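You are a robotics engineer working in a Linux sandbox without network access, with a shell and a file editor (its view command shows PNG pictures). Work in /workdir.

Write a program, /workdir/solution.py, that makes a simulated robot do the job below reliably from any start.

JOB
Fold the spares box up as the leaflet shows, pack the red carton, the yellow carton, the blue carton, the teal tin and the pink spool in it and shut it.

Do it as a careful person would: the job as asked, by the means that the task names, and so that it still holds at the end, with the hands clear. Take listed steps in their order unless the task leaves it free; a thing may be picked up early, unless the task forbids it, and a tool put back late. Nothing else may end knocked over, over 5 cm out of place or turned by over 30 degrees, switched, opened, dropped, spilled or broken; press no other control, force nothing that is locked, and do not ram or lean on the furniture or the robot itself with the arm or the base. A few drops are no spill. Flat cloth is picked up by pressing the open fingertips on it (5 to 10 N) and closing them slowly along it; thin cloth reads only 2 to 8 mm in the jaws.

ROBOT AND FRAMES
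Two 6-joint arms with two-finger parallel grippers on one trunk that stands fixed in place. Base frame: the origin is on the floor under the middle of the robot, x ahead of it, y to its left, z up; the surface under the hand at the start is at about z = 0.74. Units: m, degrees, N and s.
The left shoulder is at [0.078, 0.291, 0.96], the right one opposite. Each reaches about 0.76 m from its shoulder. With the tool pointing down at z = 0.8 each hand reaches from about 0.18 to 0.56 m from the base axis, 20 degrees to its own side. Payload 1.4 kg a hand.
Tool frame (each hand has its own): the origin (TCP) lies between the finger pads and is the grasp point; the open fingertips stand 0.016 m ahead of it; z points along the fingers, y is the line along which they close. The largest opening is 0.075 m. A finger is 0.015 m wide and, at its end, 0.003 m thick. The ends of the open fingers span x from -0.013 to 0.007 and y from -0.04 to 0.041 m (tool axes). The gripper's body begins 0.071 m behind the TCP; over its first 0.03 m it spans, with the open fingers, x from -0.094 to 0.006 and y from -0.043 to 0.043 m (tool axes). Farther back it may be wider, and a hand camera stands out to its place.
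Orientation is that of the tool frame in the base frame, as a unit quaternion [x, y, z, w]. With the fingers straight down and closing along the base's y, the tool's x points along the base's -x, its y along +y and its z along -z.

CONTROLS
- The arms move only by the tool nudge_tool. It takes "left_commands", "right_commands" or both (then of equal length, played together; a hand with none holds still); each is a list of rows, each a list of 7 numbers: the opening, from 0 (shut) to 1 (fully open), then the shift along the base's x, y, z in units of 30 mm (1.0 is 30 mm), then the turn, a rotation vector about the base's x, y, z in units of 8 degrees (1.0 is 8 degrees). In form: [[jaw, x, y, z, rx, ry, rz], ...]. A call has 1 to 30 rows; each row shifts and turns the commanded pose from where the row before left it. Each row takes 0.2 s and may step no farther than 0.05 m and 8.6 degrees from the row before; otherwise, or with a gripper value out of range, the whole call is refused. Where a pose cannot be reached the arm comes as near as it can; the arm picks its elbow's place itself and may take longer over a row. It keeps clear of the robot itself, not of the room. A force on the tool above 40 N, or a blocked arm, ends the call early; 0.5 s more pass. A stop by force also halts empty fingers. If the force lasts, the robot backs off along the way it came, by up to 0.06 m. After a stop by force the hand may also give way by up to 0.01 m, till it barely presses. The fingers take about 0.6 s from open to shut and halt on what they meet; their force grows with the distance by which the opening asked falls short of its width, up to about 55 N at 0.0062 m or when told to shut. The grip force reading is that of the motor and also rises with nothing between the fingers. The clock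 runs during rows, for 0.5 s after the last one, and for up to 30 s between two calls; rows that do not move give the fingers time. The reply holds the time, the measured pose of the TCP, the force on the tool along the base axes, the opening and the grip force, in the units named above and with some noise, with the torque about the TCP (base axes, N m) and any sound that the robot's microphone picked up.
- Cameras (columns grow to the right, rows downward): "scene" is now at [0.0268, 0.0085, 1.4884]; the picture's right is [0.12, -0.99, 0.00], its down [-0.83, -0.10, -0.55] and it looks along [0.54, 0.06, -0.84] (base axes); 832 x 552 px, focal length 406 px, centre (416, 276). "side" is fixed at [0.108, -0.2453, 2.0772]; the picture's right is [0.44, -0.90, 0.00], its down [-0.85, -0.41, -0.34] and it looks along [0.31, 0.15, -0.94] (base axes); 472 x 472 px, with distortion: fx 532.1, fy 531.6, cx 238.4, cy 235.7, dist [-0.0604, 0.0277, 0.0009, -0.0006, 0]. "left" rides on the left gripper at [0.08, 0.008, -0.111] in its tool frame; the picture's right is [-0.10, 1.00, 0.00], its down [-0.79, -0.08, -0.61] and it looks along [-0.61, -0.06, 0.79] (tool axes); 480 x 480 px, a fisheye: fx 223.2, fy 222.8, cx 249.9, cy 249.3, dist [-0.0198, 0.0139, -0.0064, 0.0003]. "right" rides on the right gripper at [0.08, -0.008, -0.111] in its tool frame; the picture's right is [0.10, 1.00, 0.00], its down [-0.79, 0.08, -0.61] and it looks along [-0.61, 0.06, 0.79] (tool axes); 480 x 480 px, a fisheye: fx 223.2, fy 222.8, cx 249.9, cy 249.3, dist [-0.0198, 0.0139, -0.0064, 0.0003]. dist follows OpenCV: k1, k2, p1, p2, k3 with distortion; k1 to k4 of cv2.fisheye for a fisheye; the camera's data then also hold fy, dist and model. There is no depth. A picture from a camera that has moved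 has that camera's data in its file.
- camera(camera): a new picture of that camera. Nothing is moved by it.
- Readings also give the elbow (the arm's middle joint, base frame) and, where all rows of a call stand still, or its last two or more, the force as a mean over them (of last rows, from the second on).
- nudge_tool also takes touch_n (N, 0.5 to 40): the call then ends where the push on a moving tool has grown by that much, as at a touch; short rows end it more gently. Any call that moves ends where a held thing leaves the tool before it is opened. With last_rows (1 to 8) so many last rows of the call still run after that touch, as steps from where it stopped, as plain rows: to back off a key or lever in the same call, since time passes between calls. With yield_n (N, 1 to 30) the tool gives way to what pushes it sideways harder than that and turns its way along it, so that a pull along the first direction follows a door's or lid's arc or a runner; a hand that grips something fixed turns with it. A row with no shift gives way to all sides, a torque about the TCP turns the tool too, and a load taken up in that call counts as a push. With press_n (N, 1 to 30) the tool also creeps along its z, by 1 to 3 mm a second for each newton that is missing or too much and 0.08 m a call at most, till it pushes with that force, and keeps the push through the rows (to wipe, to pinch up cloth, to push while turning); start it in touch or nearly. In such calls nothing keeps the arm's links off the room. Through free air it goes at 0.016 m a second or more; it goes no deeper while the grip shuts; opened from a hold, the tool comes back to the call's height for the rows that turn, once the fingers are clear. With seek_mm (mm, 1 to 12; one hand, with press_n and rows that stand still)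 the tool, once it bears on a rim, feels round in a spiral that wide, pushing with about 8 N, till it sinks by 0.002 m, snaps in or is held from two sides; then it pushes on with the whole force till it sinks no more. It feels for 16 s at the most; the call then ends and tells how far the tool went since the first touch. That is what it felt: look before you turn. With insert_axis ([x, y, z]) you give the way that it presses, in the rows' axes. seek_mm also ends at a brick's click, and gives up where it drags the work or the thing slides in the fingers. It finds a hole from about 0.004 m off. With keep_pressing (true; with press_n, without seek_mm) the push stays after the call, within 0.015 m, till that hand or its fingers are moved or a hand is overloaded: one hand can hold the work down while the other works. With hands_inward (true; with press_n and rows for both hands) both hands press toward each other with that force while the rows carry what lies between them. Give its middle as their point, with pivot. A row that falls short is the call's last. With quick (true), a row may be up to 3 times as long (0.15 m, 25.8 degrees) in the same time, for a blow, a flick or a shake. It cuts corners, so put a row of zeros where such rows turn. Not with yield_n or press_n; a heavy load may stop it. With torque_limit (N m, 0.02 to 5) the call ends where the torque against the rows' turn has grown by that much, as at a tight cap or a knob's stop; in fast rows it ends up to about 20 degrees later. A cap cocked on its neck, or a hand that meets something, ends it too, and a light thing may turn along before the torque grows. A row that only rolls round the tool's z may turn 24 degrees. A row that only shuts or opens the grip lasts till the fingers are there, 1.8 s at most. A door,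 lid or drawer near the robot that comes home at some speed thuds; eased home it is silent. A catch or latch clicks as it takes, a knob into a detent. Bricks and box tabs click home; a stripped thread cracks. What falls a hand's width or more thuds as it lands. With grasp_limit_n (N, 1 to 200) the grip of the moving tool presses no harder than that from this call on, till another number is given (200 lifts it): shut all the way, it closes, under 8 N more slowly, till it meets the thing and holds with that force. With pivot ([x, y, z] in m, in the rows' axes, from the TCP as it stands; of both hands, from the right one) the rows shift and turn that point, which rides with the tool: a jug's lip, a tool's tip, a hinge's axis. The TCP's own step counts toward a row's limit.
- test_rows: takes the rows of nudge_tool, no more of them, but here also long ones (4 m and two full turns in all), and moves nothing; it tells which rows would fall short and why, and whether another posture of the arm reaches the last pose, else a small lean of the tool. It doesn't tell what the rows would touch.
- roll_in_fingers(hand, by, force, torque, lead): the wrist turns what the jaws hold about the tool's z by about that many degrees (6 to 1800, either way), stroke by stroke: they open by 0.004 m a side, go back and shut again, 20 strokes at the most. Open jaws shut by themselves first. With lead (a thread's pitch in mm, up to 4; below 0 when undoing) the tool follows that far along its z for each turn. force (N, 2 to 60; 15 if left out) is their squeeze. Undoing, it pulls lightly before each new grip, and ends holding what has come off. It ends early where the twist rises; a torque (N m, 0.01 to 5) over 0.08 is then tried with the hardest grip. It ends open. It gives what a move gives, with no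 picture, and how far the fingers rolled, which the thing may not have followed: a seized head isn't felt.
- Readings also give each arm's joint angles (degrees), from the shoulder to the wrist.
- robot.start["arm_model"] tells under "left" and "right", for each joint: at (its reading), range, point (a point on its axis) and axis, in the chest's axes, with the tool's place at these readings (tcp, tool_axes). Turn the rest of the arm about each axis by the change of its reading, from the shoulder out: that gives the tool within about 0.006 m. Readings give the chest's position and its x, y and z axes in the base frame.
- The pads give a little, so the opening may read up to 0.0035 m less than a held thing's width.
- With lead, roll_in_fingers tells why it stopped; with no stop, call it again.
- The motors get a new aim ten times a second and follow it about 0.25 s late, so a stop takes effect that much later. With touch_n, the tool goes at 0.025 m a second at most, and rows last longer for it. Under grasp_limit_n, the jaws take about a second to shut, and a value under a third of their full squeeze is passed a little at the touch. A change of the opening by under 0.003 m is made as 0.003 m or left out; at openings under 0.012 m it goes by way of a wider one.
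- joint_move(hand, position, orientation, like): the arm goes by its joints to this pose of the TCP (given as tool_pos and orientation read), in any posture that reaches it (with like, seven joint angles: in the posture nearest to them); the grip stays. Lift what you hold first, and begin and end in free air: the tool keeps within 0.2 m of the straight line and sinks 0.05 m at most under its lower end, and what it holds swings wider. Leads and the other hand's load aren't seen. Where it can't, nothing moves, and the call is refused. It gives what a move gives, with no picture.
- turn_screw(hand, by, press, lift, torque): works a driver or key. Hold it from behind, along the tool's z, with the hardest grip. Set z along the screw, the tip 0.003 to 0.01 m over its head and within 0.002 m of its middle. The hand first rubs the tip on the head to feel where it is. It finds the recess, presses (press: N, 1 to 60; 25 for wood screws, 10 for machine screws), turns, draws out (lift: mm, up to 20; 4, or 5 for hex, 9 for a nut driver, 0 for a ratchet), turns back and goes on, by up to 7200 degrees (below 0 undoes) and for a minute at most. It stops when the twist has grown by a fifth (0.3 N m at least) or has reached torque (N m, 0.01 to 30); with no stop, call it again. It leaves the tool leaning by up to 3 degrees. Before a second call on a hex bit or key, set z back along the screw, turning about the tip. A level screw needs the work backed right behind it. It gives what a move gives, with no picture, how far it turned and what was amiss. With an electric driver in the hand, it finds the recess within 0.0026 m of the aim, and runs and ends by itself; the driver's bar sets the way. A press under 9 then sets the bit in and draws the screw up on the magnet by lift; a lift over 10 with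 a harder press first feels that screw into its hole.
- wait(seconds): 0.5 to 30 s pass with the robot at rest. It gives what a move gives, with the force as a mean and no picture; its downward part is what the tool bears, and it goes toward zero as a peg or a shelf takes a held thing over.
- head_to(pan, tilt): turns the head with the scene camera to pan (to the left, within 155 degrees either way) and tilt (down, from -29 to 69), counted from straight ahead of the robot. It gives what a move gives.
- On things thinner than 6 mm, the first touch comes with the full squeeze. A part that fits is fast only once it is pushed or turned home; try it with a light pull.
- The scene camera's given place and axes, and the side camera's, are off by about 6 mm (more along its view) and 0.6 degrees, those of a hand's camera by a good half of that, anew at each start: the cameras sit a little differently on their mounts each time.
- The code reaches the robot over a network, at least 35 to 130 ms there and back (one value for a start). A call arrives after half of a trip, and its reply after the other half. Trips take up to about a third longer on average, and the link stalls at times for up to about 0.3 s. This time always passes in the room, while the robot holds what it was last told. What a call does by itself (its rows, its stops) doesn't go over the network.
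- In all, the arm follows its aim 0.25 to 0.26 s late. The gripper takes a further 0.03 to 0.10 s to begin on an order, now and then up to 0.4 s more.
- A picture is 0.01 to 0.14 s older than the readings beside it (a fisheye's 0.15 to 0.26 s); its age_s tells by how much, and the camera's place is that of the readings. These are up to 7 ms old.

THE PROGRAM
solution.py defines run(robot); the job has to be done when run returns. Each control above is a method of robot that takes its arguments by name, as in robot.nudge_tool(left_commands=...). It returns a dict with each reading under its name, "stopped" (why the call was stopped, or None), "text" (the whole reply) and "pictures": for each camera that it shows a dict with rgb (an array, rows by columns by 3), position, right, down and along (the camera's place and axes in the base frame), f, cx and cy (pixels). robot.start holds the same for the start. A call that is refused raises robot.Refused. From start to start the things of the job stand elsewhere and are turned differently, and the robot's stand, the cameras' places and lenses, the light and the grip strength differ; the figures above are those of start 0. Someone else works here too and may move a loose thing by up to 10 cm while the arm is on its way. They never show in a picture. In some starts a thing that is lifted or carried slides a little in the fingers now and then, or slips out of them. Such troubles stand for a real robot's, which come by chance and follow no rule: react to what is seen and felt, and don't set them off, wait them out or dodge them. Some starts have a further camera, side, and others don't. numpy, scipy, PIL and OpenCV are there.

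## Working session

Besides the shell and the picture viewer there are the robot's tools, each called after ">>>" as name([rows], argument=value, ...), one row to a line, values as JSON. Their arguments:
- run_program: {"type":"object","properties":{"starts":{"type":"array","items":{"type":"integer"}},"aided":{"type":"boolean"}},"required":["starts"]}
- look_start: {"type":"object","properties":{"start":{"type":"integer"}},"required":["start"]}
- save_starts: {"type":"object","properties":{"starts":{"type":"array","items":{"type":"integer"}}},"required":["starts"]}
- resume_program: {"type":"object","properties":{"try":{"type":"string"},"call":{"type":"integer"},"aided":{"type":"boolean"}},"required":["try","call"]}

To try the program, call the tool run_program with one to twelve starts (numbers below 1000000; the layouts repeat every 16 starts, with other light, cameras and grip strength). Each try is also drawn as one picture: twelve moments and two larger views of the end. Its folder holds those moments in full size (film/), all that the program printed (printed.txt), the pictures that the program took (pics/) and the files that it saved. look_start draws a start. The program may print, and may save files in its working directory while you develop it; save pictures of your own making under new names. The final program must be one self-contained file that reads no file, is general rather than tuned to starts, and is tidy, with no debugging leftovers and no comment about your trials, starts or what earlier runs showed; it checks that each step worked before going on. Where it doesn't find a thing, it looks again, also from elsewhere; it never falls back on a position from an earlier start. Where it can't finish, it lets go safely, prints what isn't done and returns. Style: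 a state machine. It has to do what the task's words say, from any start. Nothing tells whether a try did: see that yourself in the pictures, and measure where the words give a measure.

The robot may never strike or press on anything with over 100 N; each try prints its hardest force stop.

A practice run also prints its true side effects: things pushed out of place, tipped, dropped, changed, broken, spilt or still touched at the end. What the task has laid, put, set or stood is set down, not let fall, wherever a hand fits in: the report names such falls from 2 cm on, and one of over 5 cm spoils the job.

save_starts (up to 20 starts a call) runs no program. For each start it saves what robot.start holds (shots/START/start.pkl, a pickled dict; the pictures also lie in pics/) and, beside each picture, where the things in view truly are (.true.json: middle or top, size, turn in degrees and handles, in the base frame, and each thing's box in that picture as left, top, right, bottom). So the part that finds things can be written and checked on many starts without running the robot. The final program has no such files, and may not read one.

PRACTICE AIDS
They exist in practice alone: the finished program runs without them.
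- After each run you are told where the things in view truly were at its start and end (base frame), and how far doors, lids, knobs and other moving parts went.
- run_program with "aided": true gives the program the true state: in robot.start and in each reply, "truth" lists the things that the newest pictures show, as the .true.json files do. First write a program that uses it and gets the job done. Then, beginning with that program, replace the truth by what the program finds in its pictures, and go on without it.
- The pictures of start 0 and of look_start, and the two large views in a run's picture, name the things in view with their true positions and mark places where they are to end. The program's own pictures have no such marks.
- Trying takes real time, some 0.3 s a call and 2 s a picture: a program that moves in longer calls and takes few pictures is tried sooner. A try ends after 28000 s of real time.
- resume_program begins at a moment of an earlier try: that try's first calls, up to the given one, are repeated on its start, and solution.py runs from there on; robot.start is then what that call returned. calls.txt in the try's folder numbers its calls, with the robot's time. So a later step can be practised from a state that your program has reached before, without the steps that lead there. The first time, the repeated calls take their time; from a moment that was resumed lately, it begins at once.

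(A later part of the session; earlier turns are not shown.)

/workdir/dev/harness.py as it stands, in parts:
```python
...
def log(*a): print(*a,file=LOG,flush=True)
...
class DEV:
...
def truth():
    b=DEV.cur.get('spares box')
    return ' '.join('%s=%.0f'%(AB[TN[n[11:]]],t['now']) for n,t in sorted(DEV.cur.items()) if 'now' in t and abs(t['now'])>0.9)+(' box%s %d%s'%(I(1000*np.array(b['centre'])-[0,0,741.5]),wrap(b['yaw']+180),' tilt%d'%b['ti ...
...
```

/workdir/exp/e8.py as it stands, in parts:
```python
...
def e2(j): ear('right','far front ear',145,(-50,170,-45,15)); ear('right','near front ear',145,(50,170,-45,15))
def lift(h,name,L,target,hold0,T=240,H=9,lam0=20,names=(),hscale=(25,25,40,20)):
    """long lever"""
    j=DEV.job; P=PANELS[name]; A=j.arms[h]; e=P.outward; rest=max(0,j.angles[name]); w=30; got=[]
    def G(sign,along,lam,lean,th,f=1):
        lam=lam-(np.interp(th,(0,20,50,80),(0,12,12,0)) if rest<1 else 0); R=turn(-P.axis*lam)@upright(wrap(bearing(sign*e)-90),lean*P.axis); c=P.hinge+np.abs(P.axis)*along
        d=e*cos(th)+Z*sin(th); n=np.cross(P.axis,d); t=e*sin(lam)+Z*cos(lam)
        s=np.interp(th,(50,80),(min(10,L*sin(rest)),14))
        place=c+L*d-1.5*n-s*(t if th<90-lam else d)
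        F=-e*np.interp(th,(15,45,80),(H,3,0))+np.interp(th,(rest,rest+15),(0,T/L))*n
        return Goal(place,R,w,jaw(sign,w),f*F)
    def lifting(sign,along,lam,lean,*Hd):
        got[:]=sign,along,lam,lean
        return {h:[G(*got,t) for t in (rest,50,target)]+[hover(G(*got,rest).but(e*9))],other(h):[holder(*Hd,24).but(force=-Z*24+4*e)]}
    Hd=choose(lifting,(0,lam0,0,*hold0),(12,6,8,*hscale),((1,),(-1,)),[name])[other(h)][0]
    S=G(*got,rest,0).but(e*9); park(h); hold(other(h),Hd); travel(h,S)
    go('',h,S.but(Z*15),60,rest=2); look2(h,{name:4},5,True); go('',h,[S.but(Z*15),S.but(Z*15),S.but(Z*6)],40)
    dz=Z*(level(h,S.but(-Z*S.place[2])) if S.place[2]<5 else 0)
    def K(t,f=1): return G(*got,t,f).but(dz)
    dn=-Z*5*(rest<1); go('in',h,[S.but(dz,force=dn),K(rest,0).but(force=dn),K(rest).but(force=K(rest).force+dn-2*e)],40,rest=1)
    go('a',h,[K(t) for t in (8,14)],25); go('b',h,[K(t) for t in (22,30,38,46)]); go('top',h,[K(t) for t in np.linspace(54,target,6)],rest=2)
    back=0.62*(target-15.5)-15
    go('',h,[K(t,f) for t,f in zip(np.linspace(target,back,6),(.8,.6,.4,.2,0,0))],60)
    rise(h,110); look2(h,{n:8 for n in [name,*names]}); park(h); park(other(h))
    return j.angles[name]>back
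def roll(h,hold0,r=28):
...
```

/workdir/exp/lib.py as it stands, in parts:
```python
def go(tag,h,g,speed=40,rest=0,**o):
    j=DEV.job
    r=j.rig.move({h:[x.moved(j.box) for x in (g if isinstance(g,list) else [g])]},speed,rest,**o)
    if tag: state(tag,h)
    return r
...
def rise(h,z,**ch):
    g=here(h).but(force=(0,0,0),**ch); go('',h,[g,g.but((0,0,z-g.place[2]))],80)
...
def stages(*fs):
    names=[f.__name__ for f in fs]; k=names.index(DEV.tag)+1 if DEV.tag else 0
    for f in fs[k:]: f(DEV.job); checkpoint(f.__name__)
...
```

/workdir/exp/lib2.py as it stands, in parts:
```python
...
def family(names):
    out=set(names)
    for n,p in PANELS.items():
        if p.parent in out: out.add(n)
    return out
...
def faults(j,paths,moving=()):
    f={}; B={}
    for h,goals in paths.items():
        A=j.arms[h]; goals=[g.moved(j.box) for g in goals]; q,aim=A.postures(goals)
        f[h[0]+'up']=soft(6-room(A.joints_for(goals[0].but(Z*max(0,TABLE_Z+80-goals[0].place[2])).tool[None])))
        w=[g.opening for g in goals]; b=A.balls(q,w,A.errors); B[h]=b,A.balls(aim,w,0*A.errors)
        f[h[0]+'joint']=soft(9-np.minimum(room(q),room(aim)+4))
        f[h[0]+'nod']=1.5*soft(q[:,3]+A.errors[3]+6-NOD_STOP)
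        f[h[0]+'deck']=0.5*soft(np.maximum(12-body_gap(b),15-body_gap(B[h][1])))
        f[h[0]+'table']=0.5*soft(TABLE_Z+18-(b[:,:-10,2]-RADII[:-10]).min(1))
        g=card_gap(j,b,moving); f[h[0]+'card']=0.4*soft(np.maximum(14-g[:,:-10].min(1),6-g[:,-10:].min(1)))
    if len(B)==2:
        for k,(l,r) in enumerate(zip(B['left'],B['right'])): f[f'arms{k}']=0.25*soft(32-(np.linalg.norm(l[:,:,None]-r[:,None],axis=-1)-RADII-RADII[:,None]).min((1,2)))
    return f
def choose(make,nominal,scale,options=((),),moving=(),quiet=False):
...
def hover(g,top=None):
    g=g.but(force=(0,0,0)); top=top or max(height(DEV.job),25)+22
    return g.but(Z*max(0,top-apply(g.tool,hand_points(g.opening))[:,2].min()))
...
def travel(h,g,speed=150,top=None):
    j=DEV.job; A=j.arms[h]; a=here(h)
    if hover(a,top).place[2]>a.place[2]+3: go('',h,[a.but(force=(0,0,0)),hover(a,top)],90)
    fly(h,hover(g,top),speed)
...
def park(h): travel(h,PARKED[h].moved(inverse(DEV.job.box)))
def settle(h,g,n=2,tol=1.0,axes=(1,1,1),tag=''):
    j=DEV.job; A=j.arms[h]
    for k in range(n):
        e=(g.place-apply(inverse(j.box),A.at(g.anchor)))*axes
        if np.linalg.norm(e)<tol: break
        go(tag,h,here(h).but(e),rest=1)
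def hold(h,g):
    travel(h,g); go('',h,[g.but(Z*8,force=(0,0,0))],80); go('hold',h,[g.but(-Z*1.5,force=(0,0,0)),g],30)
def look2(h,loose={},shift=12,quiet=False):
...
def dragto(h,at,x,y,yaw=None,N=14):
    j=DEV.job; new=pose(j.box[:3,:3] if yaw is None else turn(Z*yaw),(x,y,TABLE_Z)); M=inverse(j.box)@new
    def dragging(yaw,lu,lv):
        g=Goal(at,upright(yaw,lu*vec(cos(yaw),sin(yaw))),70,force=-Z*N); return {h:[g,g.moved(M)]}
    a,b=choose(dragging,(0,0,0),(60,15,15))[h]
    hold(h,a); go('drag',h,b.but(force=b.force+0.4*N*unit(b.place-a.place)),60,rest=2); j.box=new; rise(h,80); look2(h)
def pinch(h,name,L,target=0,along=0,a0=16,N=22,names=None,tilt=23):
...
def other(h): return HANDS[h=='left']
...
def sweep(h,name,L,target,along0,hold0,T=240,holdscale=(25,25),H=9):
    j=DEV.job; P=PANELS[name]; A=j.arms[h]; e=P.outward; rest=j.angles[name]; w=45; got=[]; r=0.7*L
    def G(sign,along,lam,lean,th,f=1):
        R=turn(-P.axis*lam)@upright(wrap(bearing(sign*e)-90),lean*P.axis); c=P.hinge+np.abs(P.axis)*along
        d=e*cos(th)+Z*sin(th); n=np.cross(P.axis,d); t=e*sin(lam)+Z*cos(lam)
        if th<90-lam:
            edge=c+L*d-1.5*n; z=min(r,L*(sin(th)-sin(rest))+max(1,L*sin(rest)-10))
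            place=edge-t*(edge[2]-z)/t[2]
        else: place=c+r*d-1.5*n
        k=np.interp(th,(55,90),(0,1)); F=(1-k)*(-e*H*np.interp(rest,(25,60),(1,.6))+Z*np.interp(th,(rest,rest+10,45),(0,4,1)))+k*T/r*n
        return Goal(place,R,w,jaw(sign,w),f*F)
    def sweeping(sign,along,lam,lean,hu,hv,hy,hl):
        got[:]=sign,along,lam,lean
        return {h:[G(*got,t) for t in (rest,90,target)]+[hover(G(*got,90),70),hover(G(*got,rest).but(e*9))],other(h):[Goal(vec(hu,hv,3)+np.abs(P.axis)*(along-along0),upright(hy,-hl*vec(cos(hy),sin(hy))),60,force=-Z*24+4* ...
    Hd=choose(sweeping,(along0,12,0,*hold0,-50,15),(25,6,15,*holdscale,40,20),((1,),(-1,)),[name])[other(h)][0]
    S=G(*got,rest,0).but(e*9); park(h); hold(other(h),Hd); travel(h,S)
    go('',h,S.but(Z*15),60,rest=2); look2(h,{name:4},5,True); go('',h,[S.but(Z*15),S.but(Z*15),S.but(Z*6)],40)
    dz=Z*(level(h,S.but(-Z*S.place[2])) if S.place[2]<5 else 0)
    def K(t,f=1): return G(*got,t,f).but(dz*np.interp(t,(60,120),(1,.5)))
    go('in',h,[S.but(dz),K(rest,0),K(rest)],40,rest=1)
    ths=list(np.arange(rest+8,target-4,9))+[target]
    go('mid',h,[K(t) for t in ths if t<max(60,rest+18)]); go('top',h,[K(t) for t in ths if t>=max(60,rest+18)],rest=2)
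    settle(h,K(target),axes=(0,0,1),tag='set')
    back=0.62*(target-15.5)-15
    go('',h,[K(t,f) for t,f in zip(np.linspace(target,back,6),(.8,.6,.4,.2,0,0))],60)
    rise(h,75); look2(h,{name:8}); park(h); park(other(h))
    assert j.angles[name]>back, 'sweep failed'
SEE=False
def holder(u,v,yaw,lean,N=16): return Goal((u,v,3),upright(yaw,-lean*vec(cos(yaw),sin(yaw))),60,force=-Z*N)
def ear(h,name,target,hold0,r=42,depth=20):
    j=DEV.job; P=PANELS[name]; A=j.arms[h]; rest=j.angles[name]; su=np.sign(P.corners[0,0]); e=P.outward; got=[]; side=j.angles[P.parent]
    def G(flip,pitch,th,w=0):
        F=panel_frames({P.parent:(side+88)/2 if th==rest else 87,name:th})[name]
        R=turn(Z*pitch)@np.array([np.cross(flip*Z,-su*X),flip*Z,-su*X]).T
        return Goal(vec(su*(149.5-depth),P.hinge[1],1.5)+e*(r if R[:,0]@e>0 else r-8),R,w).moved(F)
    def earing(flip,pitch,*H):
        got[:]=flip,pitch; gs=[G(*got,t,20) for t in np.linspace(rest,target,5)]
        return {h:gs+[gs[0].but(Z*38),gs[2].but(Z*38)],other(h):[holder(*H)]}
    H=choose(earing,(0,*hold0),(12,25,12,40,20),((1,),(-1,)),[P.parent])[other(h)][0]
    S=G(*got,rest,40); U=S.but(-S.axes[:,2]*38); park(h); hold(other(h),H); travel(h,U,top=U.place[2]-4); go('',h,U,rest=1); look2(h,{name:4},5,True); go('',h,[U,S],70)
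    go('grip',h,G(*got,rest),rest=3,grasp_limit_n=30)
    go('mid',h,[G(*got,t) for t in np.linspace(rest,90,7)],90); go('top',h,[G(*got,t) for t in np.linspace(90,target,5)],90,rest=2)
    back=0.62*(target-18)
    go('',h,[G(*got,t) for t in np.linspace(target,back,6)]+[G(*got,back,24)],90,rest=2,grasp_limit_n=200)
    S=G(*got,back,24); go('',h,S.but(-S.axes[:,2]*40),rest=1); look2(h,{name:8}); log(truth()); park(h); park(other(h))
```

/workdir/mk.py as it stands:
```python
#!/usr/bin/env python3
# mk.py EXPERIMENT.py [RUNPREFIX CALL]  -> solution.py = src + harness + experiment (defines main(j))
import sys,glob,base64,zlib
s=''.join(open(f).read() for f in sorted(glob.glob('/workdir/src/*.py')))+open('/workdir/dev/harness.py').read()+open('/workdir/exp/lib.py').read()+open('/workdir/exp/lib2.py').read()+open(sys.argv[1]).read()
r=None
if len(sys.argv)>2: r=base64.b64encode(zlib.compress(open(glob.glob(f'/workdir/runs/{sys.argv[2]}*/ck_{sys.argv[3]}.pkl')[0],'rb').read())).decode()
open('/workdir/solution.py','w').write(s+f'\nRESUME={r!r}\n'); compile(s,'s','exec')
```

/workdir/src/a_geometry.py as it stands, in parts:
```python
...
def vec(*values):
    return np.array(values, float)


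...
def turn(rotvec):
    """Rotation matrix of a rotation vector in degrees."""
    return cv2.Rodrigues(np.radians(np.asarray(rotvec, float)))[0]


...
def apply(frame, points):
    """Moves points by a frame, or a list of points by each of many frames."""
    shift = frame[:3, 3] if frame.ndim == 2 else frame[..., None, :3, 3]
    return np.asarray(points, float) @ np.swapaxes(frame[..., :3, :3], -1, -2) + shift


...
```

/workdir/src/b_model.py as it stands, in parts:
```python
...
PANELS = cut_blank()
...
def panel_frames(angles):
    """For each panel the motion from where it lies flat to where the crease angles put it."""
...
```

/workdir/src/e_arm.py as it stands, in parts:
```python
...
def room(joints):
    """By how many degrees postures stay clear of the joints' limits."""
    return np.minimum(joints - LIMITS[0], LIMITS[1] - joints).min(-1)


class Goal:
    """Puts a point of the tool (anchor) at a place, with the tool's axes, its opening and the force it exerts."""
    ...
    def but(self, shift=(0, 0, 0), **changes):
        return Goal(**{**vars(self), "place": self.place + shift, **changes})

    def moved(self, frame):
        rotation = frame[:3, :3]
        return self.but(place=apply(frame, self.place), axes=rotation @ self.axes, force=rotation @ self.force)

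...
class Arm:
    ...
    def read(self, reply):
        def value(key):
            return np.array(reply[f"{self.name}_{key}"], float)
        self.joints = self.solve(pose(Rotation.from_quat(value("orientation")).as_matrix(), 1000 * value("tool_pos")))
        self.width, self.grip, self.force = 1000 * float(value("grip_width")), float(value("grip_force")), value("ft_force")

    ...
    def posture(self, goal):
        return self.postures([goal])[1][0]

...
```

```bash
cd /workdir && ./lg | sed 's/BE[fn]=7. //g'
```

```text
== 041_start11
  plan rolling 1.6 (1,) [-4 3 20 0 -58 44 27] {}
272 hold R[ -6.2 -59.1  -0. ] F[2 -3 24] w59.8 g0 FW=40 FEf=73 Sf=74 FEn=76 Sn=76 box[410 -211 0] 0
275 up L[-5.6 73.7 86. ] F[-2 4 1] w43.6 g0 FW=91 IW=20 FEf=93 FEn=94 Sn=75 WT=6 box[410 -211 0] 0
276 set L[-5.6 73.3 85.8] F[-1 3 1] w43.6 g0 FW=91 IW=21 FEf=94 FEn=94 Sn=75 WT=6 box[410 -211 0] 0
277 set L[-5.4 72.2 85.6] F[-1 2 2] w43.6 g0 FW=92 IW=22 FEf=94 FEn=95 Sn=75 WT=7 box[410 -211 0] 0
278 psi55 L[-6.9 49.9 68.4] F[-1 4 5] w43.6 g0 FW=99 IW=34 FEf=125 FEn=134 Sn=74 WT=27 box[410 -211 0] 0
    want [-4 67 74]
280 psi70 L[-6.4 49.8 65.5] F[0 2 8] w43.7 g0 FW=100 IW=34 FEf=125 FEn=134 Sn=72 WT=30 box[410 -211 0] 0
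    want [-4 62 67]
282 psi100 L[-6.8 50.9 62.9] F[-1 3 10] w35.8 g0 FW=100 IW=35 FEf=128 FEn=131 Sn=71 WT=32 box[410 -211 0] 0
    want [-4 58 51]
284 psi130 L[-6.3 50.4 62.1] F[-1 3 13] w29.2 g0 FW=100 IW=35 FEf=130 FEn=131 Sn=70 WT=34 box[410 -211 0] 0
    want [-4 63 36]
286 psi160 L[-5.4 50.8 62.2] F[-1 2 11] w18.0 g0 FW=100 IW=35 FEf=130 FEn=131 Sn=71 WT=34 box[410 -211 0] 0
    want [-4 74 25]
288 psi180 L[-2.9 52.7 63. ] F[1 -3 8] w8.9 g0 FW=100 IW=35 FEf=131 FEn=131 Sn=71 WT=35 box[410 -211 0] 0
    want [-4 83 23]
290 squeeze L[-2.3 48.8 63.4] F[-1 1 7] w0.0 g43 FW=100 IW=35 FEf=131 FEn=131 Sn=72 WT=36 box[410 -211 0] 0
     FW=100 IW=35 FEf=131 FEn=131 Sn=72 WT=36 box[410 -211 0] 0
292 open L[ 0.3 54.9 61.8] F[-1 1 7] w29.9 g0 FW=99 IW=34 FEf=131 FEn=132 Sn=72 WT=37 box[410 -211 0] 0
  look 9 76 0.87 [-1 -5 -3 0 0 0] FW 57(57) WT 18(18) IW 18(18) Sn 76(72) Sf 78(72)
move:681 < go:845 < travel:959 < park:978 < roll:1145 < f2:1154 < stages:862 < main:1155 Trouble("the left hand can't reach its place")
```

```bash
cd /workdir
python3 - <<'E'
s=open('exp/lib2.py').read()
s=s.replace("+k*T/r*n\n","+k*np.interp(th,(135,145,165),(T/r,14,26))*n\n").replace("got=[]; r=0.7*L","got=[]; r=0.72*L")
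s=s.replace("go('top',h,[K(t) for t in ths if t>=max(60,rest+18)],rest=2)\n    settle(h,K(target),axes=(0,0,1),tag='set')","go('140',h,[K(t) for t in ths if 140>t>=max(60,rest+18)]+[K(140)]); go('150',h,K(150)); go('158',h,K(158)); go('top',h,K(target),rest=2)")
s=s.replace("rise(h,75); look2(h,{name:8}); park(h); park(other(h))\n    assert","rise(h,75); look2(h,{n:8 for n in family([name])}); park(h); park(other(h))\n    assert")
s=s.replace("""    if hover(a,top).place[2]>a.place[2]+3: go('',h,[a.but(force=(0,0,0)),hover(a,top)],90)""","""    up=hover(a,top)
    while up.place[2]>a.place[2] and room(A.posture(up.moved(j.box)))<3: up=up.but(-Z*5)
    if up.place[2]>a.place[2]+3: go('',h,[a.but(force=(0,0,0)),up],90)""")
open('exp/lib2.py','w').write(s)
s=open('exp/e8.py').read()
a=s.index("def lift"); b=s.index("def e3")
open('exp/lib2.py','a').write(s[a:b])
open('exp/e10.py','w').write('''def p1(j): pass
def s1(j):
    j.arms['right'].errors=vec(1,.5,.1,3.6,3.3,-.8,0,.1,.1,.4,.8,5.4,.4,-.7,.5,24,5.8,2.5)
    sweep('right','far side',49.5,166,-20,(-50,5))
def s2(j): sweep('right','near side',49.5,166,10,(50,35))
def e1(j): ear('right','far back ear',156,(0,120,-45,15)); ear('right','near back ear',156,(0,120,-45,15))
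def e2(j): ear('right','far front ear',156,(-50,170,-45,15)); ear('right','near front ear',156,(50,170,-45,15))
def f0(j): pinch('right','inner',46.5,names=['top','inner'],tilt=40,a0=5); log(truth())
def f1(j):
    j.angles['front']=(j.angles['top']*53+j.angles['inner']*46)/102
    assert lift('left','front',102.5,95,(0,-30,45,20),names=['top','inner'],lam0=18,H=6)
def f2(j): roll('left',(0,-50,45,20))
def main(j): stages(p1,s1,s2,e1,e2,f0,f1,f2)
''')
E
./mk.py exp/e10.py 029 85
```

```text
(no output)
```

>>> resume_program(try="029_start11", call=85, aided=true)

```text
start 11: the program ran to its end; ended at 292 s after 46 calls; force stops 0; side effects: none; picture: runs/042_start11/film.png
truly, at the start (base frame, m): spares box middle [0.439, -0.161, 0.741], turned -179.0 degrees; red carton middle [0.283, 0.11, 0.751], turned -91.0 degrees; spares box inside top [0.439, -0.163, 0.743], turned -179.0 degrees; yellow carton middle [0.372, 0.09, 0.751], turned -105.0 degrees; blue carton middle [0.527, 0.086, 0.751], turned -97.0 degrees; teal tin middle [0.365, 0.164, 0.751], turned -97.0 degrees; pink spool middle [0.477, 0.172, 0.748], turned -100.0 degrees; spares box right side middle [0.313, -0.163, 0.741], turned to 0.0 degrees (shut 90.0, open 0.0); spares box right back ear middle [0.316, -0.279, 0.741], turned to 0.0 degrees (shut 90.0, open 0.0); spares box right front ear middle [0.311, -0.046, 0.741], turned to -0.0 degrees (shut 90.0, open 0.0); spares box back wall middle [0.442, -0.277, 0.741], turned to -0.0 degrees (shut 90.0, open 0.0); spares box front wall middle [0.437, -0.045, 0.741], turned to -0.0 degrees (shut 90.0, open 0.0); spares box wall top middle [0.437, -0.017, 0.741], turned to -0.0 degrees (shut 90.0, open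 0.0); spares box inner wall middle [0.436, 0.011, 0.741], turned to 0.0 degrees (shut 90.0, open 0.0); spares box left side middle [0.566, -0.159, 0.741], turned to 0.0 degrees (shut 90.0, open 0.0); spares box left back ear middle [0.568, -0.274, 0.741], turned to 0.0 degrees (shut 90.0, open 0.0)
truly, at the end (base frame, m): spares box middle [0.412, -0.206, 0.742], turned -180.0 degrees; red carton middle [0.283, 0.11, 0.751], turned -91.0 degrees; spares box inside top [0.412, -0.208, 0.743], turned -180.0 degrees; yellow carton middle [0.372, 0.09, 0.751], turned -105.0 degrees; blue carton middle [0.527, 0.086, 0.751], turned -97.0 degrees; teal tin middle [0.365, 0.164, 0.751], turned -97.0 degrees; pink spool middle [0.477, 0.172, 0.748], turned -100.0 degrees; spares box right lid wing middle [0.297, -0.437, 0.742], turned to 0.0 degrees (shut 90.0, open 0.0); spares box lid flap middle [0.414, -0.54, 0.741], turned to 0.0 degrees (shut 90.0, open 0.0); spares box lid middle [0.413, -0.433, 0.741], turned to 0.0 degrees (shut 90.0, open 0.0); spares box right back ear middle [0.294, -0.316, 0.766], turned to -40.5 degrees (shut 90.0, open 0.0); spares box back wall middle [0.413, -0.322, 0.741], turned to -0.0 degrees (shut 90.0, open 0.0); spares box left lid wing middle [0.529, -0.436, 0.742], turned to 0.0 degrees (shut 90.0, open 0.0); spares box right side middle [0.311, -0.207, 0.766], turned to 91.3 degrees (shut 90.0, open 0.0); spares box left back ear middle [0.531, -0.314, 0.767], turned to -41.1 degrees (shut 90.0, open 0.0)
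truly, parts that move: spares box right side turns from 90 (shut) to 0 (open) degrees: 0 at the start, 0 to 161.2 on the way, 91.3 at the end; spares box right back ear turns from 90 (shut) to 0 (open) degrees: 0 at the start, -78.9 to 0 on the way, -40.5 at the end; spares box right front ear turns from 90 (shut) to 0 (open) degrees: -0 at the start, -78.9 to -0 on the way, -40.5 at the end; spares box back wall turns from 90 (shut) to 0 (open) degrees: -0 at the start, -0 to -0 on the way, -0 at the end; spares box front wall turns from 90 (shut) to 0 (open) degrees: -0 at the start, -0 to -0 on the way, -0 at the end; spares box wall top turns from 90 (shut) to 0 (open) degrees: -0 at the start, -0 to -0 on the way, 0 at the end; spares box inner wall turns from 90 (shut) to 0 (open) degrees: 0 at the start, 0 to 0 on the way, -0 at the end; spares box left side turns from 90 (shut) to 0 (open) degrees: 0 at the start, 0 to 161.2 on the way, 92.4 at the end
```

```bash
cd /workdir && ./lg
```

```text
== 042_start11
  plan sweeping 1.1 (1,) [-19 8 7 -63 7 -39 36] {}
90 hold L[-63.5  13.1  -0.3] F[-3 2 24] w61.0 g0 Sf=6 Sn=11 box[411 -206 0] 0
   level 2.9 3 [0 -1 4]
96 in R[144.4 -21.3   2.2] F[9 0 0] w46.1 g4 Sf=7 Sn=11 box[412 -206 0] 0
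97 mid R[113.7 -21.5  40.7] F[8 -1 1] w45.8 g3 Sf=68 Sn=11 box[412 -206 0] 0
98 140 R[ 65.7 -22.7  24.8] F[6 -1 8] w45.7 g2 BEf=-12 FEf=-12 Sf=141 Sn=11 box[412 -206 0] 0
99 150 R[ 59.3 -23.5  17.6] F[5 0 15] w45.8 g3 BEf=-30 FEf=-30 Sf=148 Sn=11 box[412 -206 0] 0
100 158 R[ 55.6 -24.5   9.7] F[8 0 18] w45.8 g3 BEf=-72 FEf=-72 Sf=160 Sn=11 box[412 -206 0] 0
101 top R[ 55.2 -25.2   7.2] F[6 0 25] w45.5 g1 BEf=-79 FEf=-79 Sf=161 Sn=11 box[412 -206 0] 0
  look 2 86 0.85 [0 -4 -2 0 0 -1] Sf 91(92) BEf -45(-41) FEf -44(-41)
CHECKPOINT 108 s1 t=229
  plan sweeping 1.9 (-1,) [32 8 -6 56 58 -65 36] {}
113 hold L[46.4 83.2 -3.1] F[2 0 23] w60.0 g0 BEf=-41 FEf=-41 Sf=92 Sn=11 box[412 -206 0] 0
   level 0.7 3 [-3 -3 14]
119 in R[-144.9   32.6    2.2] F[-9 -2 1] w46.1 g4 FEf=-41 Sf=92 Sn=11 box[412 -206 0] 0
120 mid R[-122.6   33.6   34.4] F[-8 -2 2] w46.0 g3 FEf=-41 Sf=92 Sn=59 box[412 -206 0] 0
121 140 R[-71.5  34.5  27.4] F[-6 2 8] w45.8 g3 FEf=-41 Sf=92 BEn=-8 FEn=-8 Sn=139 box[412 -206 0] 0
122 150 R[-68.9  33.3  22.8] F[-9 1 14] w45.8 g3 FEf=-41 Sf=92 BEn=-23 FEn=-23 Sn=145 box[412 -206 0] 0
123 158 R[-65.8  33.3  16.5] F[-5 3 17] w45.7 g2 FEf=-41 Sf=92 BEn=-58 FEn=-58 Sn=156 box[412 -206 0] 0
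124 top R[-65.7  32.8  12. ] F[-6 1 25] w45.5 g1 FEf=-41 Sf=92 BEn=-79 FEn=-79 Sn=161 box[412 -206 0] 0
  look 5 75 0.77 [0 0 0 0 0 0] Sn 89(91) BEn -54(-40) FEn -41(-40)
CHECKPOINT 131 s2 t=292
  plan earing 441.4 (1,) [12 2 121 -42 17] {'rup': 14.9, 'rjoint': 17.9, 'rnod': 4.3}
choose:941 < ear:1088 < e1:1148 < stages:862 < main:1155 AssertionError('no plan')
```

```bash
cd /workdir
python3 - <<'E'
s=open('exp/lib2.py').read()
a=s.index("def ear("); b=s.index("def lift(")
s=s[:a]+'''def ear(h,name,target,hold0,depth=16):
    j=DEV.job; P=PANELS[name]; A=j.arms[h]; rest=j.angles[name]; su=np.sign(P.corners[0,0]); e=P.outward; got=[]; side=j.angles[P.parent]
    def G(flip,pitch,first,th,w=0):
        def F(t): return panel_frames({P.parent:np.interp(th,(rest,rest+40),(side,88)),name:t})[name]
        R=turn(Z*pitch)@np.array([np.cross(flip*Z,-su*X),flip*Z,-su*X]).T; t=max(th,rest+first)
        return Goal(apply(F(th),vec(su*(149.5-depth),P.hinge[1],1.5)+e*(45 if R[:,0]@e>0 else 33)),F(t)[:3,:3]@R,w+22*np.tan(np.radians(min(60,t-th))))
    def earing(flip,pitch,first,*H):
        got[:]=flip,pitch,first; gs=[G(*got,t,20) for t in np.linspace(rest,target,5)]
        return {h:gs+[gs[0].but(Z*34),gs[2].but(Z*34)],other(h):[holder(*H)]}
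    H=choose(earing,(0,0,*hold0),(12,20,25,12,40,20),((1,),(-1,)),[P.parent])[other(h)][0]
    S=G(*got,rest,36); U=S.but(Z*34); hold(other(h),H); travel(h,U,top=U.place[2]-4); go('',h,U,rest=1); look2(h,{name:4},5,True); go('',h,[U,S],70)
    t0=rest+max(0,got[2])
    go('grip',h,[G(*got,t) for t in np.linspace(rest,t0,5)],rest=3,grasp_limit_n=40)
    go('mid',h,[G(*got,t) for t in np.linspace(t0,90,7)],90); go('top',h,[G(*got,t) for t in np.linspace(90,target,5)],90,rest=2)
    back=86
    go('',h,[G(*got,t) for t in np.linspace(target,back,6)]+[G(*got,back,24)],90,rest=2,grasp_limit_n=200)
    S=G(*got,back,24); go('',h,S.but(Z*36),rest=1); look2(h,{name:8}); log(truth()); park(h); park(other(h))
'''+s[b:]
s=s.replace("TABLE_Z+80-goals","TABLE_Z+70-goals")
open('exp/lib2.py','w').write(s)
s=open('exp/e10.py').read()
s=s.replace("156","163").replace("def e1(j): ","def e1(j): dragto('right',(0,-30,3),395,-225); park('right'); ")
open('exp/e10.py','w').write(s)
E
./mk.py exp/e10.py 042 131
```

```text
(no output)
```

>>> resume_program(try="042_start11", call=131, aided=true)

```text
start 11: the program ran to its end; ended at 678 s after 151 calls; force stops 0; side effects: none; picture: runs/043_start11/film.png
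truly, at the start (base frame, m): spares box middle [0.439, -0.161, 0.741], turned -179.0 degrees; red carton middle [0.283, 0.11, 0.751], turned -91.0 degrees; spares box inside top [0.439, -0.163, 0.743], turned -179.0 degrees; yellow carton middle [0.372, 0.09, 0.751], turned -105.0 degrees; blue carton middle [0.527, 0.086, 0.751], turned -97.0 degrees; teal tin middle [0.365, 0.164, 0.751], turned -97.0 degrees; pink spool middle [0.477, 0.172, 0.748], turned -100.0 degrees; spares box right side middle [0.313, -0.163, 0.741], turned to 0.0 degrees (shut 90.0, open 0.0); spares box right back ear middle [0.316, -0.279, 0.741], turned to 0.0 degrees (shut 90.0, open 0.0); spares box right front ear middle [0.311, -0.046, 0.741], turned to -0.0 degrees (shut 90.0, open 0.0); spares box back wall middle [0.442, -0.277, 0.741], turned to -0.0 degrees (shut 90.0, open 0.0); spares box front wall middle [0.437, -0.045, 0.741], turned to -0.0 degrees (shut 90.0, open 0.0); spares box wall top middle [0.437, -0.017, 0.741], turned to -0.0 degrees (shut 90.0, open 0.0); spares box inner wall middle [0.436, 0.011, 0.741], turned to 0.0 degrees (shut 90.0, open 0.0); spares box left side middle [0.566, -0.159, 0.741], turned to 0.0 degrees (shut 90.0, open 0.0); spares box left back ear middle [0.568, -0.274, 0.741], turned to 0.0 degrees (shut 90.0, open 0.0)
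truly, at the end (base frame, m): spares box middle [0.394, -0.217, 0.742], turned -178.0 degrees; red carton middle [0.283, 0.11, 0.751], turned -91.0 degrees; spares box inside top [0.394, -0.219, 0.743], turned -178.0 degrees; yellow carton middle [0.372, 0.09, 0.751], turned -105.0 degrees; blue carton middle [0.527, 0.086, 0.751], turned -97.0 degrees; teal tin middle [0.365, 0.164, 0.751], turned -97.0 degrees; pink spool middle [0.477, 0.172, 0.748], turned -100.0 degrees; spares box right lid wing middle [0.284, -0.451, 0.742], turned to 0.0 degrees (shut 90.0, open 0.0); spares box lid flap middle [0.404, -0.551, 0.742], turned to 0.0 degrees (shut 90.0, open 0.0); spares box lid middle [0.4, -0.444, 0.742], turned to -0.2 degrees (shut 90.0, open 0.0); spares box right back ear middle [0.322, -0.309, 0.766], turned to 86.4 degrees (shut 90.0, open 0.0); spares box back wall middle [0.397, -0.333, 0.742], turned to 0.1 degrees (shut 90.0, open 0.0); spares box left lid wing middle [0.517, -0.444, 0.742], turned to 0.0 degrees (shut 90.0, open 0.0); spares box right side middle [0.292, -0.22, 0.766], turned to 89.7 degrees (shut 90.0, open 0.0); spares box left back ear middle [0.473, -0.305, 0.769], turned to 86.0 degrees (shut 90.0, open 0.0)
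truly, parts that move: spares box right side turns from 90 (shut) to 0 (open) degrees: 0 at the start, 0 to 161.2 on the way, 89.7 at the end; spares box right back ear turns from 90 (shut) to 0 (open) degrees: 0 at the start, -78.9 to 162.1 on the way, 86.4 at the end; spares box right front ear turns from 90 (shut) to 0 (open) degrees: -0 at the start, -78.9 to 159.6 on the way, 87 at the end; spares box back wall turns from 90 (shut) to 0 (open) degrees: -0 at the start, -1.6 to 0.8 on the way, 0.1 at the end; spares box front wall turns from 90 (shut) to 0 (open) degrees: -0 at the start, -0.6 to 89.1 on the way, 50.5 at the end; spares box wall top turns from 90 (shut) to 0 (open) degrees: -0 at the start, -0.4 to 83.6 on the way, 44.3 at the end; spares box inner wall turns from 90 (shut) to 0 (open) degrees: 0 at the start, 0 to 98.4 on the way, 52.9 at the end; spares box left side turns from 90 (shut) to 0 (open) degrees: 0 at the start, 0 to 161.2 on the way, 83.4 at the end
```

```bash
cd /workdir && ./lg
```

```text
== 043_start11
  plan dragging 0.0 () [0 0 0] {}
134 hold R[  1.5 -30.5   1.2] F[0 0 13] w69.0 g0 BEf=-41 FEf=-41 Sf=92 BEn=-40 FEn=-40 Sn=91 box[412 -206 0] 0
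135 drag R[-21.8 -50.7   1.2] F[5 1 13] w69.1 g1 BEf=-41 FEf=-41 Sf=92 BEn=-40 FEn=-40 Sn=91 box[396 -219 0] 0
  look 1 125 0.85 [0 7 6 0 0 0] 
  plan earing 0.7 (1,) [4 21 -2 120 -45 21] {}
142 hold L[ -3.  120.7   3.1] F[0 -1 17] w60.0 g0 FEf=-41 Sf=92 FEn=-40 Sn=91 box[394 -219 0] 1
147 grip R[ 121.3 -127.8   35.3] F[1 1 2] w2.2 g34 BEf=-21 FEf=-41 Sf=89 FEn=-40 box[397 -218 0] 2
149 mid R[ 61.  -87.8  36.3] F[1 0 1] w2.2 g33 BEf=90 FEf=-41 Sf=90 FEn=-40 Sn=91 box[397 -218 0] 2
150 top R[ 89.6 -45.   35.9] F[1 -2 1] w2.3 g34 BEf=160 FEf=-41 Sf=90 FEn=-40 Sn=91 box[397 -218 0] 2
  look 4 89 0.79 [0 2 1 0 0 -1] BEf 88(86)
BEf=86 FEf=-41 Sf=90 FEn=-40 Sn=91 box[397 -218 0] 2
  plan earing 0.2 (1,) [-3 10 3 121 -48 18] {}
160 hold L[  1.1 120.9   2.5] F[-1 1 16] w60.0 g0 BEf=86 FEf=-41 Sf=90 FEn=-40 Sn=91 box[397 -218 0] 2
  route right 0 -7 -10
165 grip R[-119.5 -115.8   32.8] F[0 1 0] w2.3 g34 FEf=-41 BEn=-30 FEn=-40 Sn=89 box[396 -218 0] 1
167 mid R[-68.8 -87.6  34.3] F[0 0 1] w2.3 g34 BEf=86 FEf=-41 BEn=89 FEn=-40 Sn=88 box[396 -218 0] 1
168 top R[-91.2 -55.4  33.3] F[1 1 2] w2.3 g35 FEf=-41 Sf=90 BEn=162 FEn=-40 Sn=88 box[396 -218 0] 1
  look 7 119 0.77 [-1 3 0 0 0 0] BEn 87(86)
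FEf=-41 Sf=90 BEn=86 FEn=-40 Sn=88 box[396 -218 0] 1
CHECKPOINT 175 e1 t=419
  plan earing 5.0 (-1,) [-11 38 -77 160 -52 29] {}
178 hold L[-78.8 161.2   3.1] F[-1 1 18] w59.9 g0 FEf=-41 Sf=90 BEn=86 FEn=-40 Sn=88 box[396 -218 0] 1
183 grip R[104.2 136.5  33. ] F[0 0 0] w0.0 g0 BEf=86 FEf=-22 Sf=77 FEn=-40 Sn=88 box[396 -218 0] 1
184 mid R[58.7 90.6 35.2] F[4 1 0] w0.0 g0 BEf=86 FEf=-22 Sf=77 FEn=-40 Sn=88 box[396 -218 0] 1
185 top R[87.4 46.6 29.9] F[2 0 0] w0.0 g0 BEf=86 FEf=-22 Sf=77 FEn=-40 Sn=88 box[396 -218 0] 1
  look 10 94 0.77 [0 -1 2 0 0 -1] FEf -17(-22)
BEf=86 FEf=-22 Sf=77 FEn=-40 Sn=88 box[396 -218 0] 1
  plan earing 2.6 (-1,) [18 0 79 179 -50 14] {}
196 hold L[ 76.5 178.5   1.1] F[0 1 15] w61.2 g0 BEf=86 FEf=-22 Sf=77 FEn=-40 Sn=88 box[396 -218 0] 1
201 grip R[-122.3  116.    33.5] F[1 0 0] w2.3 g34 BW=-2 FW=1 FEf=-23 Sf=80 BEn=86 FEn=-40 Sn=90 box[396 -218 2] 1 tilt1
203 mid R[-63.8  89.6  34.9] F[-1 -3 0] w2.2 g34 BW=-1 FEf=-32 Sf=83 BEn=86 FEn=90 Sn=88 box[396 -218 2] 1 tilt1
204 top R[-89.2  55.4  34.4] F[0 0 1] w2.3 g34 FEf=-32 Sf=83 BEn=86 FEn=160 Sn=88 box[395 -218 0] 1
  look 13 95 0.75 [0 5 0 0 0 -1] FEn 83(86)
FEf=-32 Sf=83 BEn=86 FEn=86 Sn=88 box[395 -218 0] 1
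CHECKPOINT 212 e2 t=533
222 p10 R[ -5.2 142.2  -1.3] F[0 5 21] w44.2 g11 IW=12 BEf=86 FEf=-32 Sf=83 BEn=86 FEn=86 Sn=88 WT=1 box[395 -217 0] 1
224 p23 R[ -6.  141.2  -1.6] F[0 6 20] w44.0 g10 IW=20 BEf=86 FEf=-32 Sf=83 BEn=86 FEn=86 Sn=88 WT=5 box[395 -217 0] 1
226 p40 R[ -6.  141.   -2.4] F[3 5 20] w43.7 g8 IW=36 BEf=86 FEf=-32 Sf=83 BEn=86 FEn=86 Sn=88 WT=5 box[395 -217 0] 1
  look 16 84 0.76 [0 1 -1 0 0 -1] WT -2(-0) IW 6(13)
IW=13 BEf=86 FEf=-32 Sf=83 BEn=86 FEn=86 Sn=88 box[395 -219 0] 1
CHECKPOINT 230 f0 t=566
  plan lifting 0.4 (1,) [-3 20 -3 5 -43 35 23] {}
234 hold R[ -3.9 -40.6  -0.3] F[1 -3 24] w59.6 g0 BEf=86 Sf=83 BEn=86 FEn=86 Sn=88 box[395 -219 0] 1
   level 1.5 3 [-1 2 3]
240 in L[ -2.4 185.7   5. ] F[0 7 0] w30.6 g3 IW=15 BEf=86 Sf=83 BEn=86 FEn=86 Sn=88 box[395 -219 0] 1
241 a L[ -1.7 178.   22.1] F[0 4 1] w30.4 g2 FW=4 IW=25 BEf=86 Sf=83 BEn=86 FEn=86 Sn=88 WT=7 box[395 -219 0] 1
242 b L[ -0.5 141.7  75. ] F[-1 1 -2] w30.2 g2 FW=42 IW=24 BEf=86 Sf=83 BEn=86 FEn=86 Sn=88 WT=8 box[395 -219 0] 1
244 top L[-1.9 82.  95.9] F[0 2 0] w30.1 g1 FW=82 IW=24 BEf=86 Sf=83 BEn=86 FEn=89 Sn=88 WT=8 box[395 -219 0] 1
  look 19 83 0.81 [-1 -1 1 0 0 -1] FW 40(40) WT 3(1) IW 12(15)
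CHECKPOINT 251 f1 t=621
  plan rolling 1.4 (1,) [-4 3 19 0 -58 42 28] {}
255 hold R[ -8.  -57.5   0. ] F[3 -2 23] w59.4 g0 FW=40 BEf=86 Sf=83 BEn=86 FEn=86 Sn=88 WT=1 box[395 -219 0] 1
258 up L[-3.9 80.6 85.8] F[0 2 2] w43.7 g0 FW=84 IW=26 BEf=86 Sf=83 BEn=86 FEn=89 Sn=88 WT=10 box[395 -218 0] 1
259 set L[-4.  80.  85.1] F[2 1 2] w43.7 g0 FW=84 IW=27 BEf=86 Sf=83 BEn=86 FEn=89 Sn=88 WT=10 box[395 -218 0] 1
260 set L[-4.  79.8 84.8] F[0 3 3] w43.7 g0 FW=84 IW=28 BEf=86 Sf=83 BEn=86 FEn=89 Sn=88 WT=10 box[395 -218 0] 1
261 psi55 L[-5.4 57.3 61.8] F[2 1 3] w43.8 g0 FW=85 IW=35 BEf=86 Sf=82 BEn=86 FEn=89 Sn=88 WT=55 box[394 -218 0] 1
    want [-4 67 74]
263 psi70 L[-5.5 57.9 50.6] F[2 1 4] w43.9 g0 FW=84 IW=34 BEf=86 Sf=83 BEn=86 FEn=89 Sn=88 WT=73 box[394 -218 0] 1
    want [-4 62 67]
265 psi100 L[-7.5 59.8 40.2] F[1 2 7] w36.7 g6 FW=84 IW=39 BEf=86 Sf=83 BEn=86 FEn=89 Sn=90 WT=84 box[394 -218 0] 1
    want [-4 58 52]
267 psi130 L[-7.7 64.9 39.4] F[2 0 10] w30.7 g8 FW=85 IW=49 BEf=86 Sf=83 BEn=86 FEn=89 Sn=90 WT=80 box[394 -218 0] 2
    want [-4 63 36]
269 psi160 L[-7.5 73.9 39.8] F[-2 2 9] w19.4 g12 FW=87 IW=72 BEf=86 Sf=81 BEn=86 FEn=89 Sn=90 WT=76 box[394 -218 0] 2
    want [-4 74 25]
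271 psi180 L[-7.2 81.  41. ] F[-1 3 6] w10.9 g20 FW=89 IW=96 BEf=86 Sf=80 BEn=86 FEn=90 Sn=90 WT=74 box[394 -217 2] 2 tilt1
    want [-4 83 23]
273 squeeze L[-7.4 80.6 41.2] F[2 1 6] w10.6 g31 FW=89 IW=98 BEf=86 Sf=79 BEn=86 FEn=90 Sn=90 WT=73 box[394 -217 2] 2 tilt1
     FW=89 IW=98 BEf=86 Sf=79 BEn=86 FEn=90 Sn=90 WT=73 box[394 -217 2] 2 tilt1
275 open L[-2.2 78.5 37.3] F[2 -3 4] w30.1 g1 FW=84 IW=74 BEf=86 Sf=83 BEn=86 FEn=89 Sn=90 WT=62 box[393 -217 0] 2
  look 29 44 0.67 [0 0 0 0 0 0] FW 47(50) WT 46(44) IW 58(53) Sn 93(90) Sf 91(83)
  route left 0 -9 -12
BEf=86 BEn=86 Sn=90 box[394 -217 0] 2
CHECKPOINT 282 f2 t=677
```

```bash
cd /workdir && python3 dev/mont.py s520 8 9 10 26 27 29
```

```text
(no output)
```

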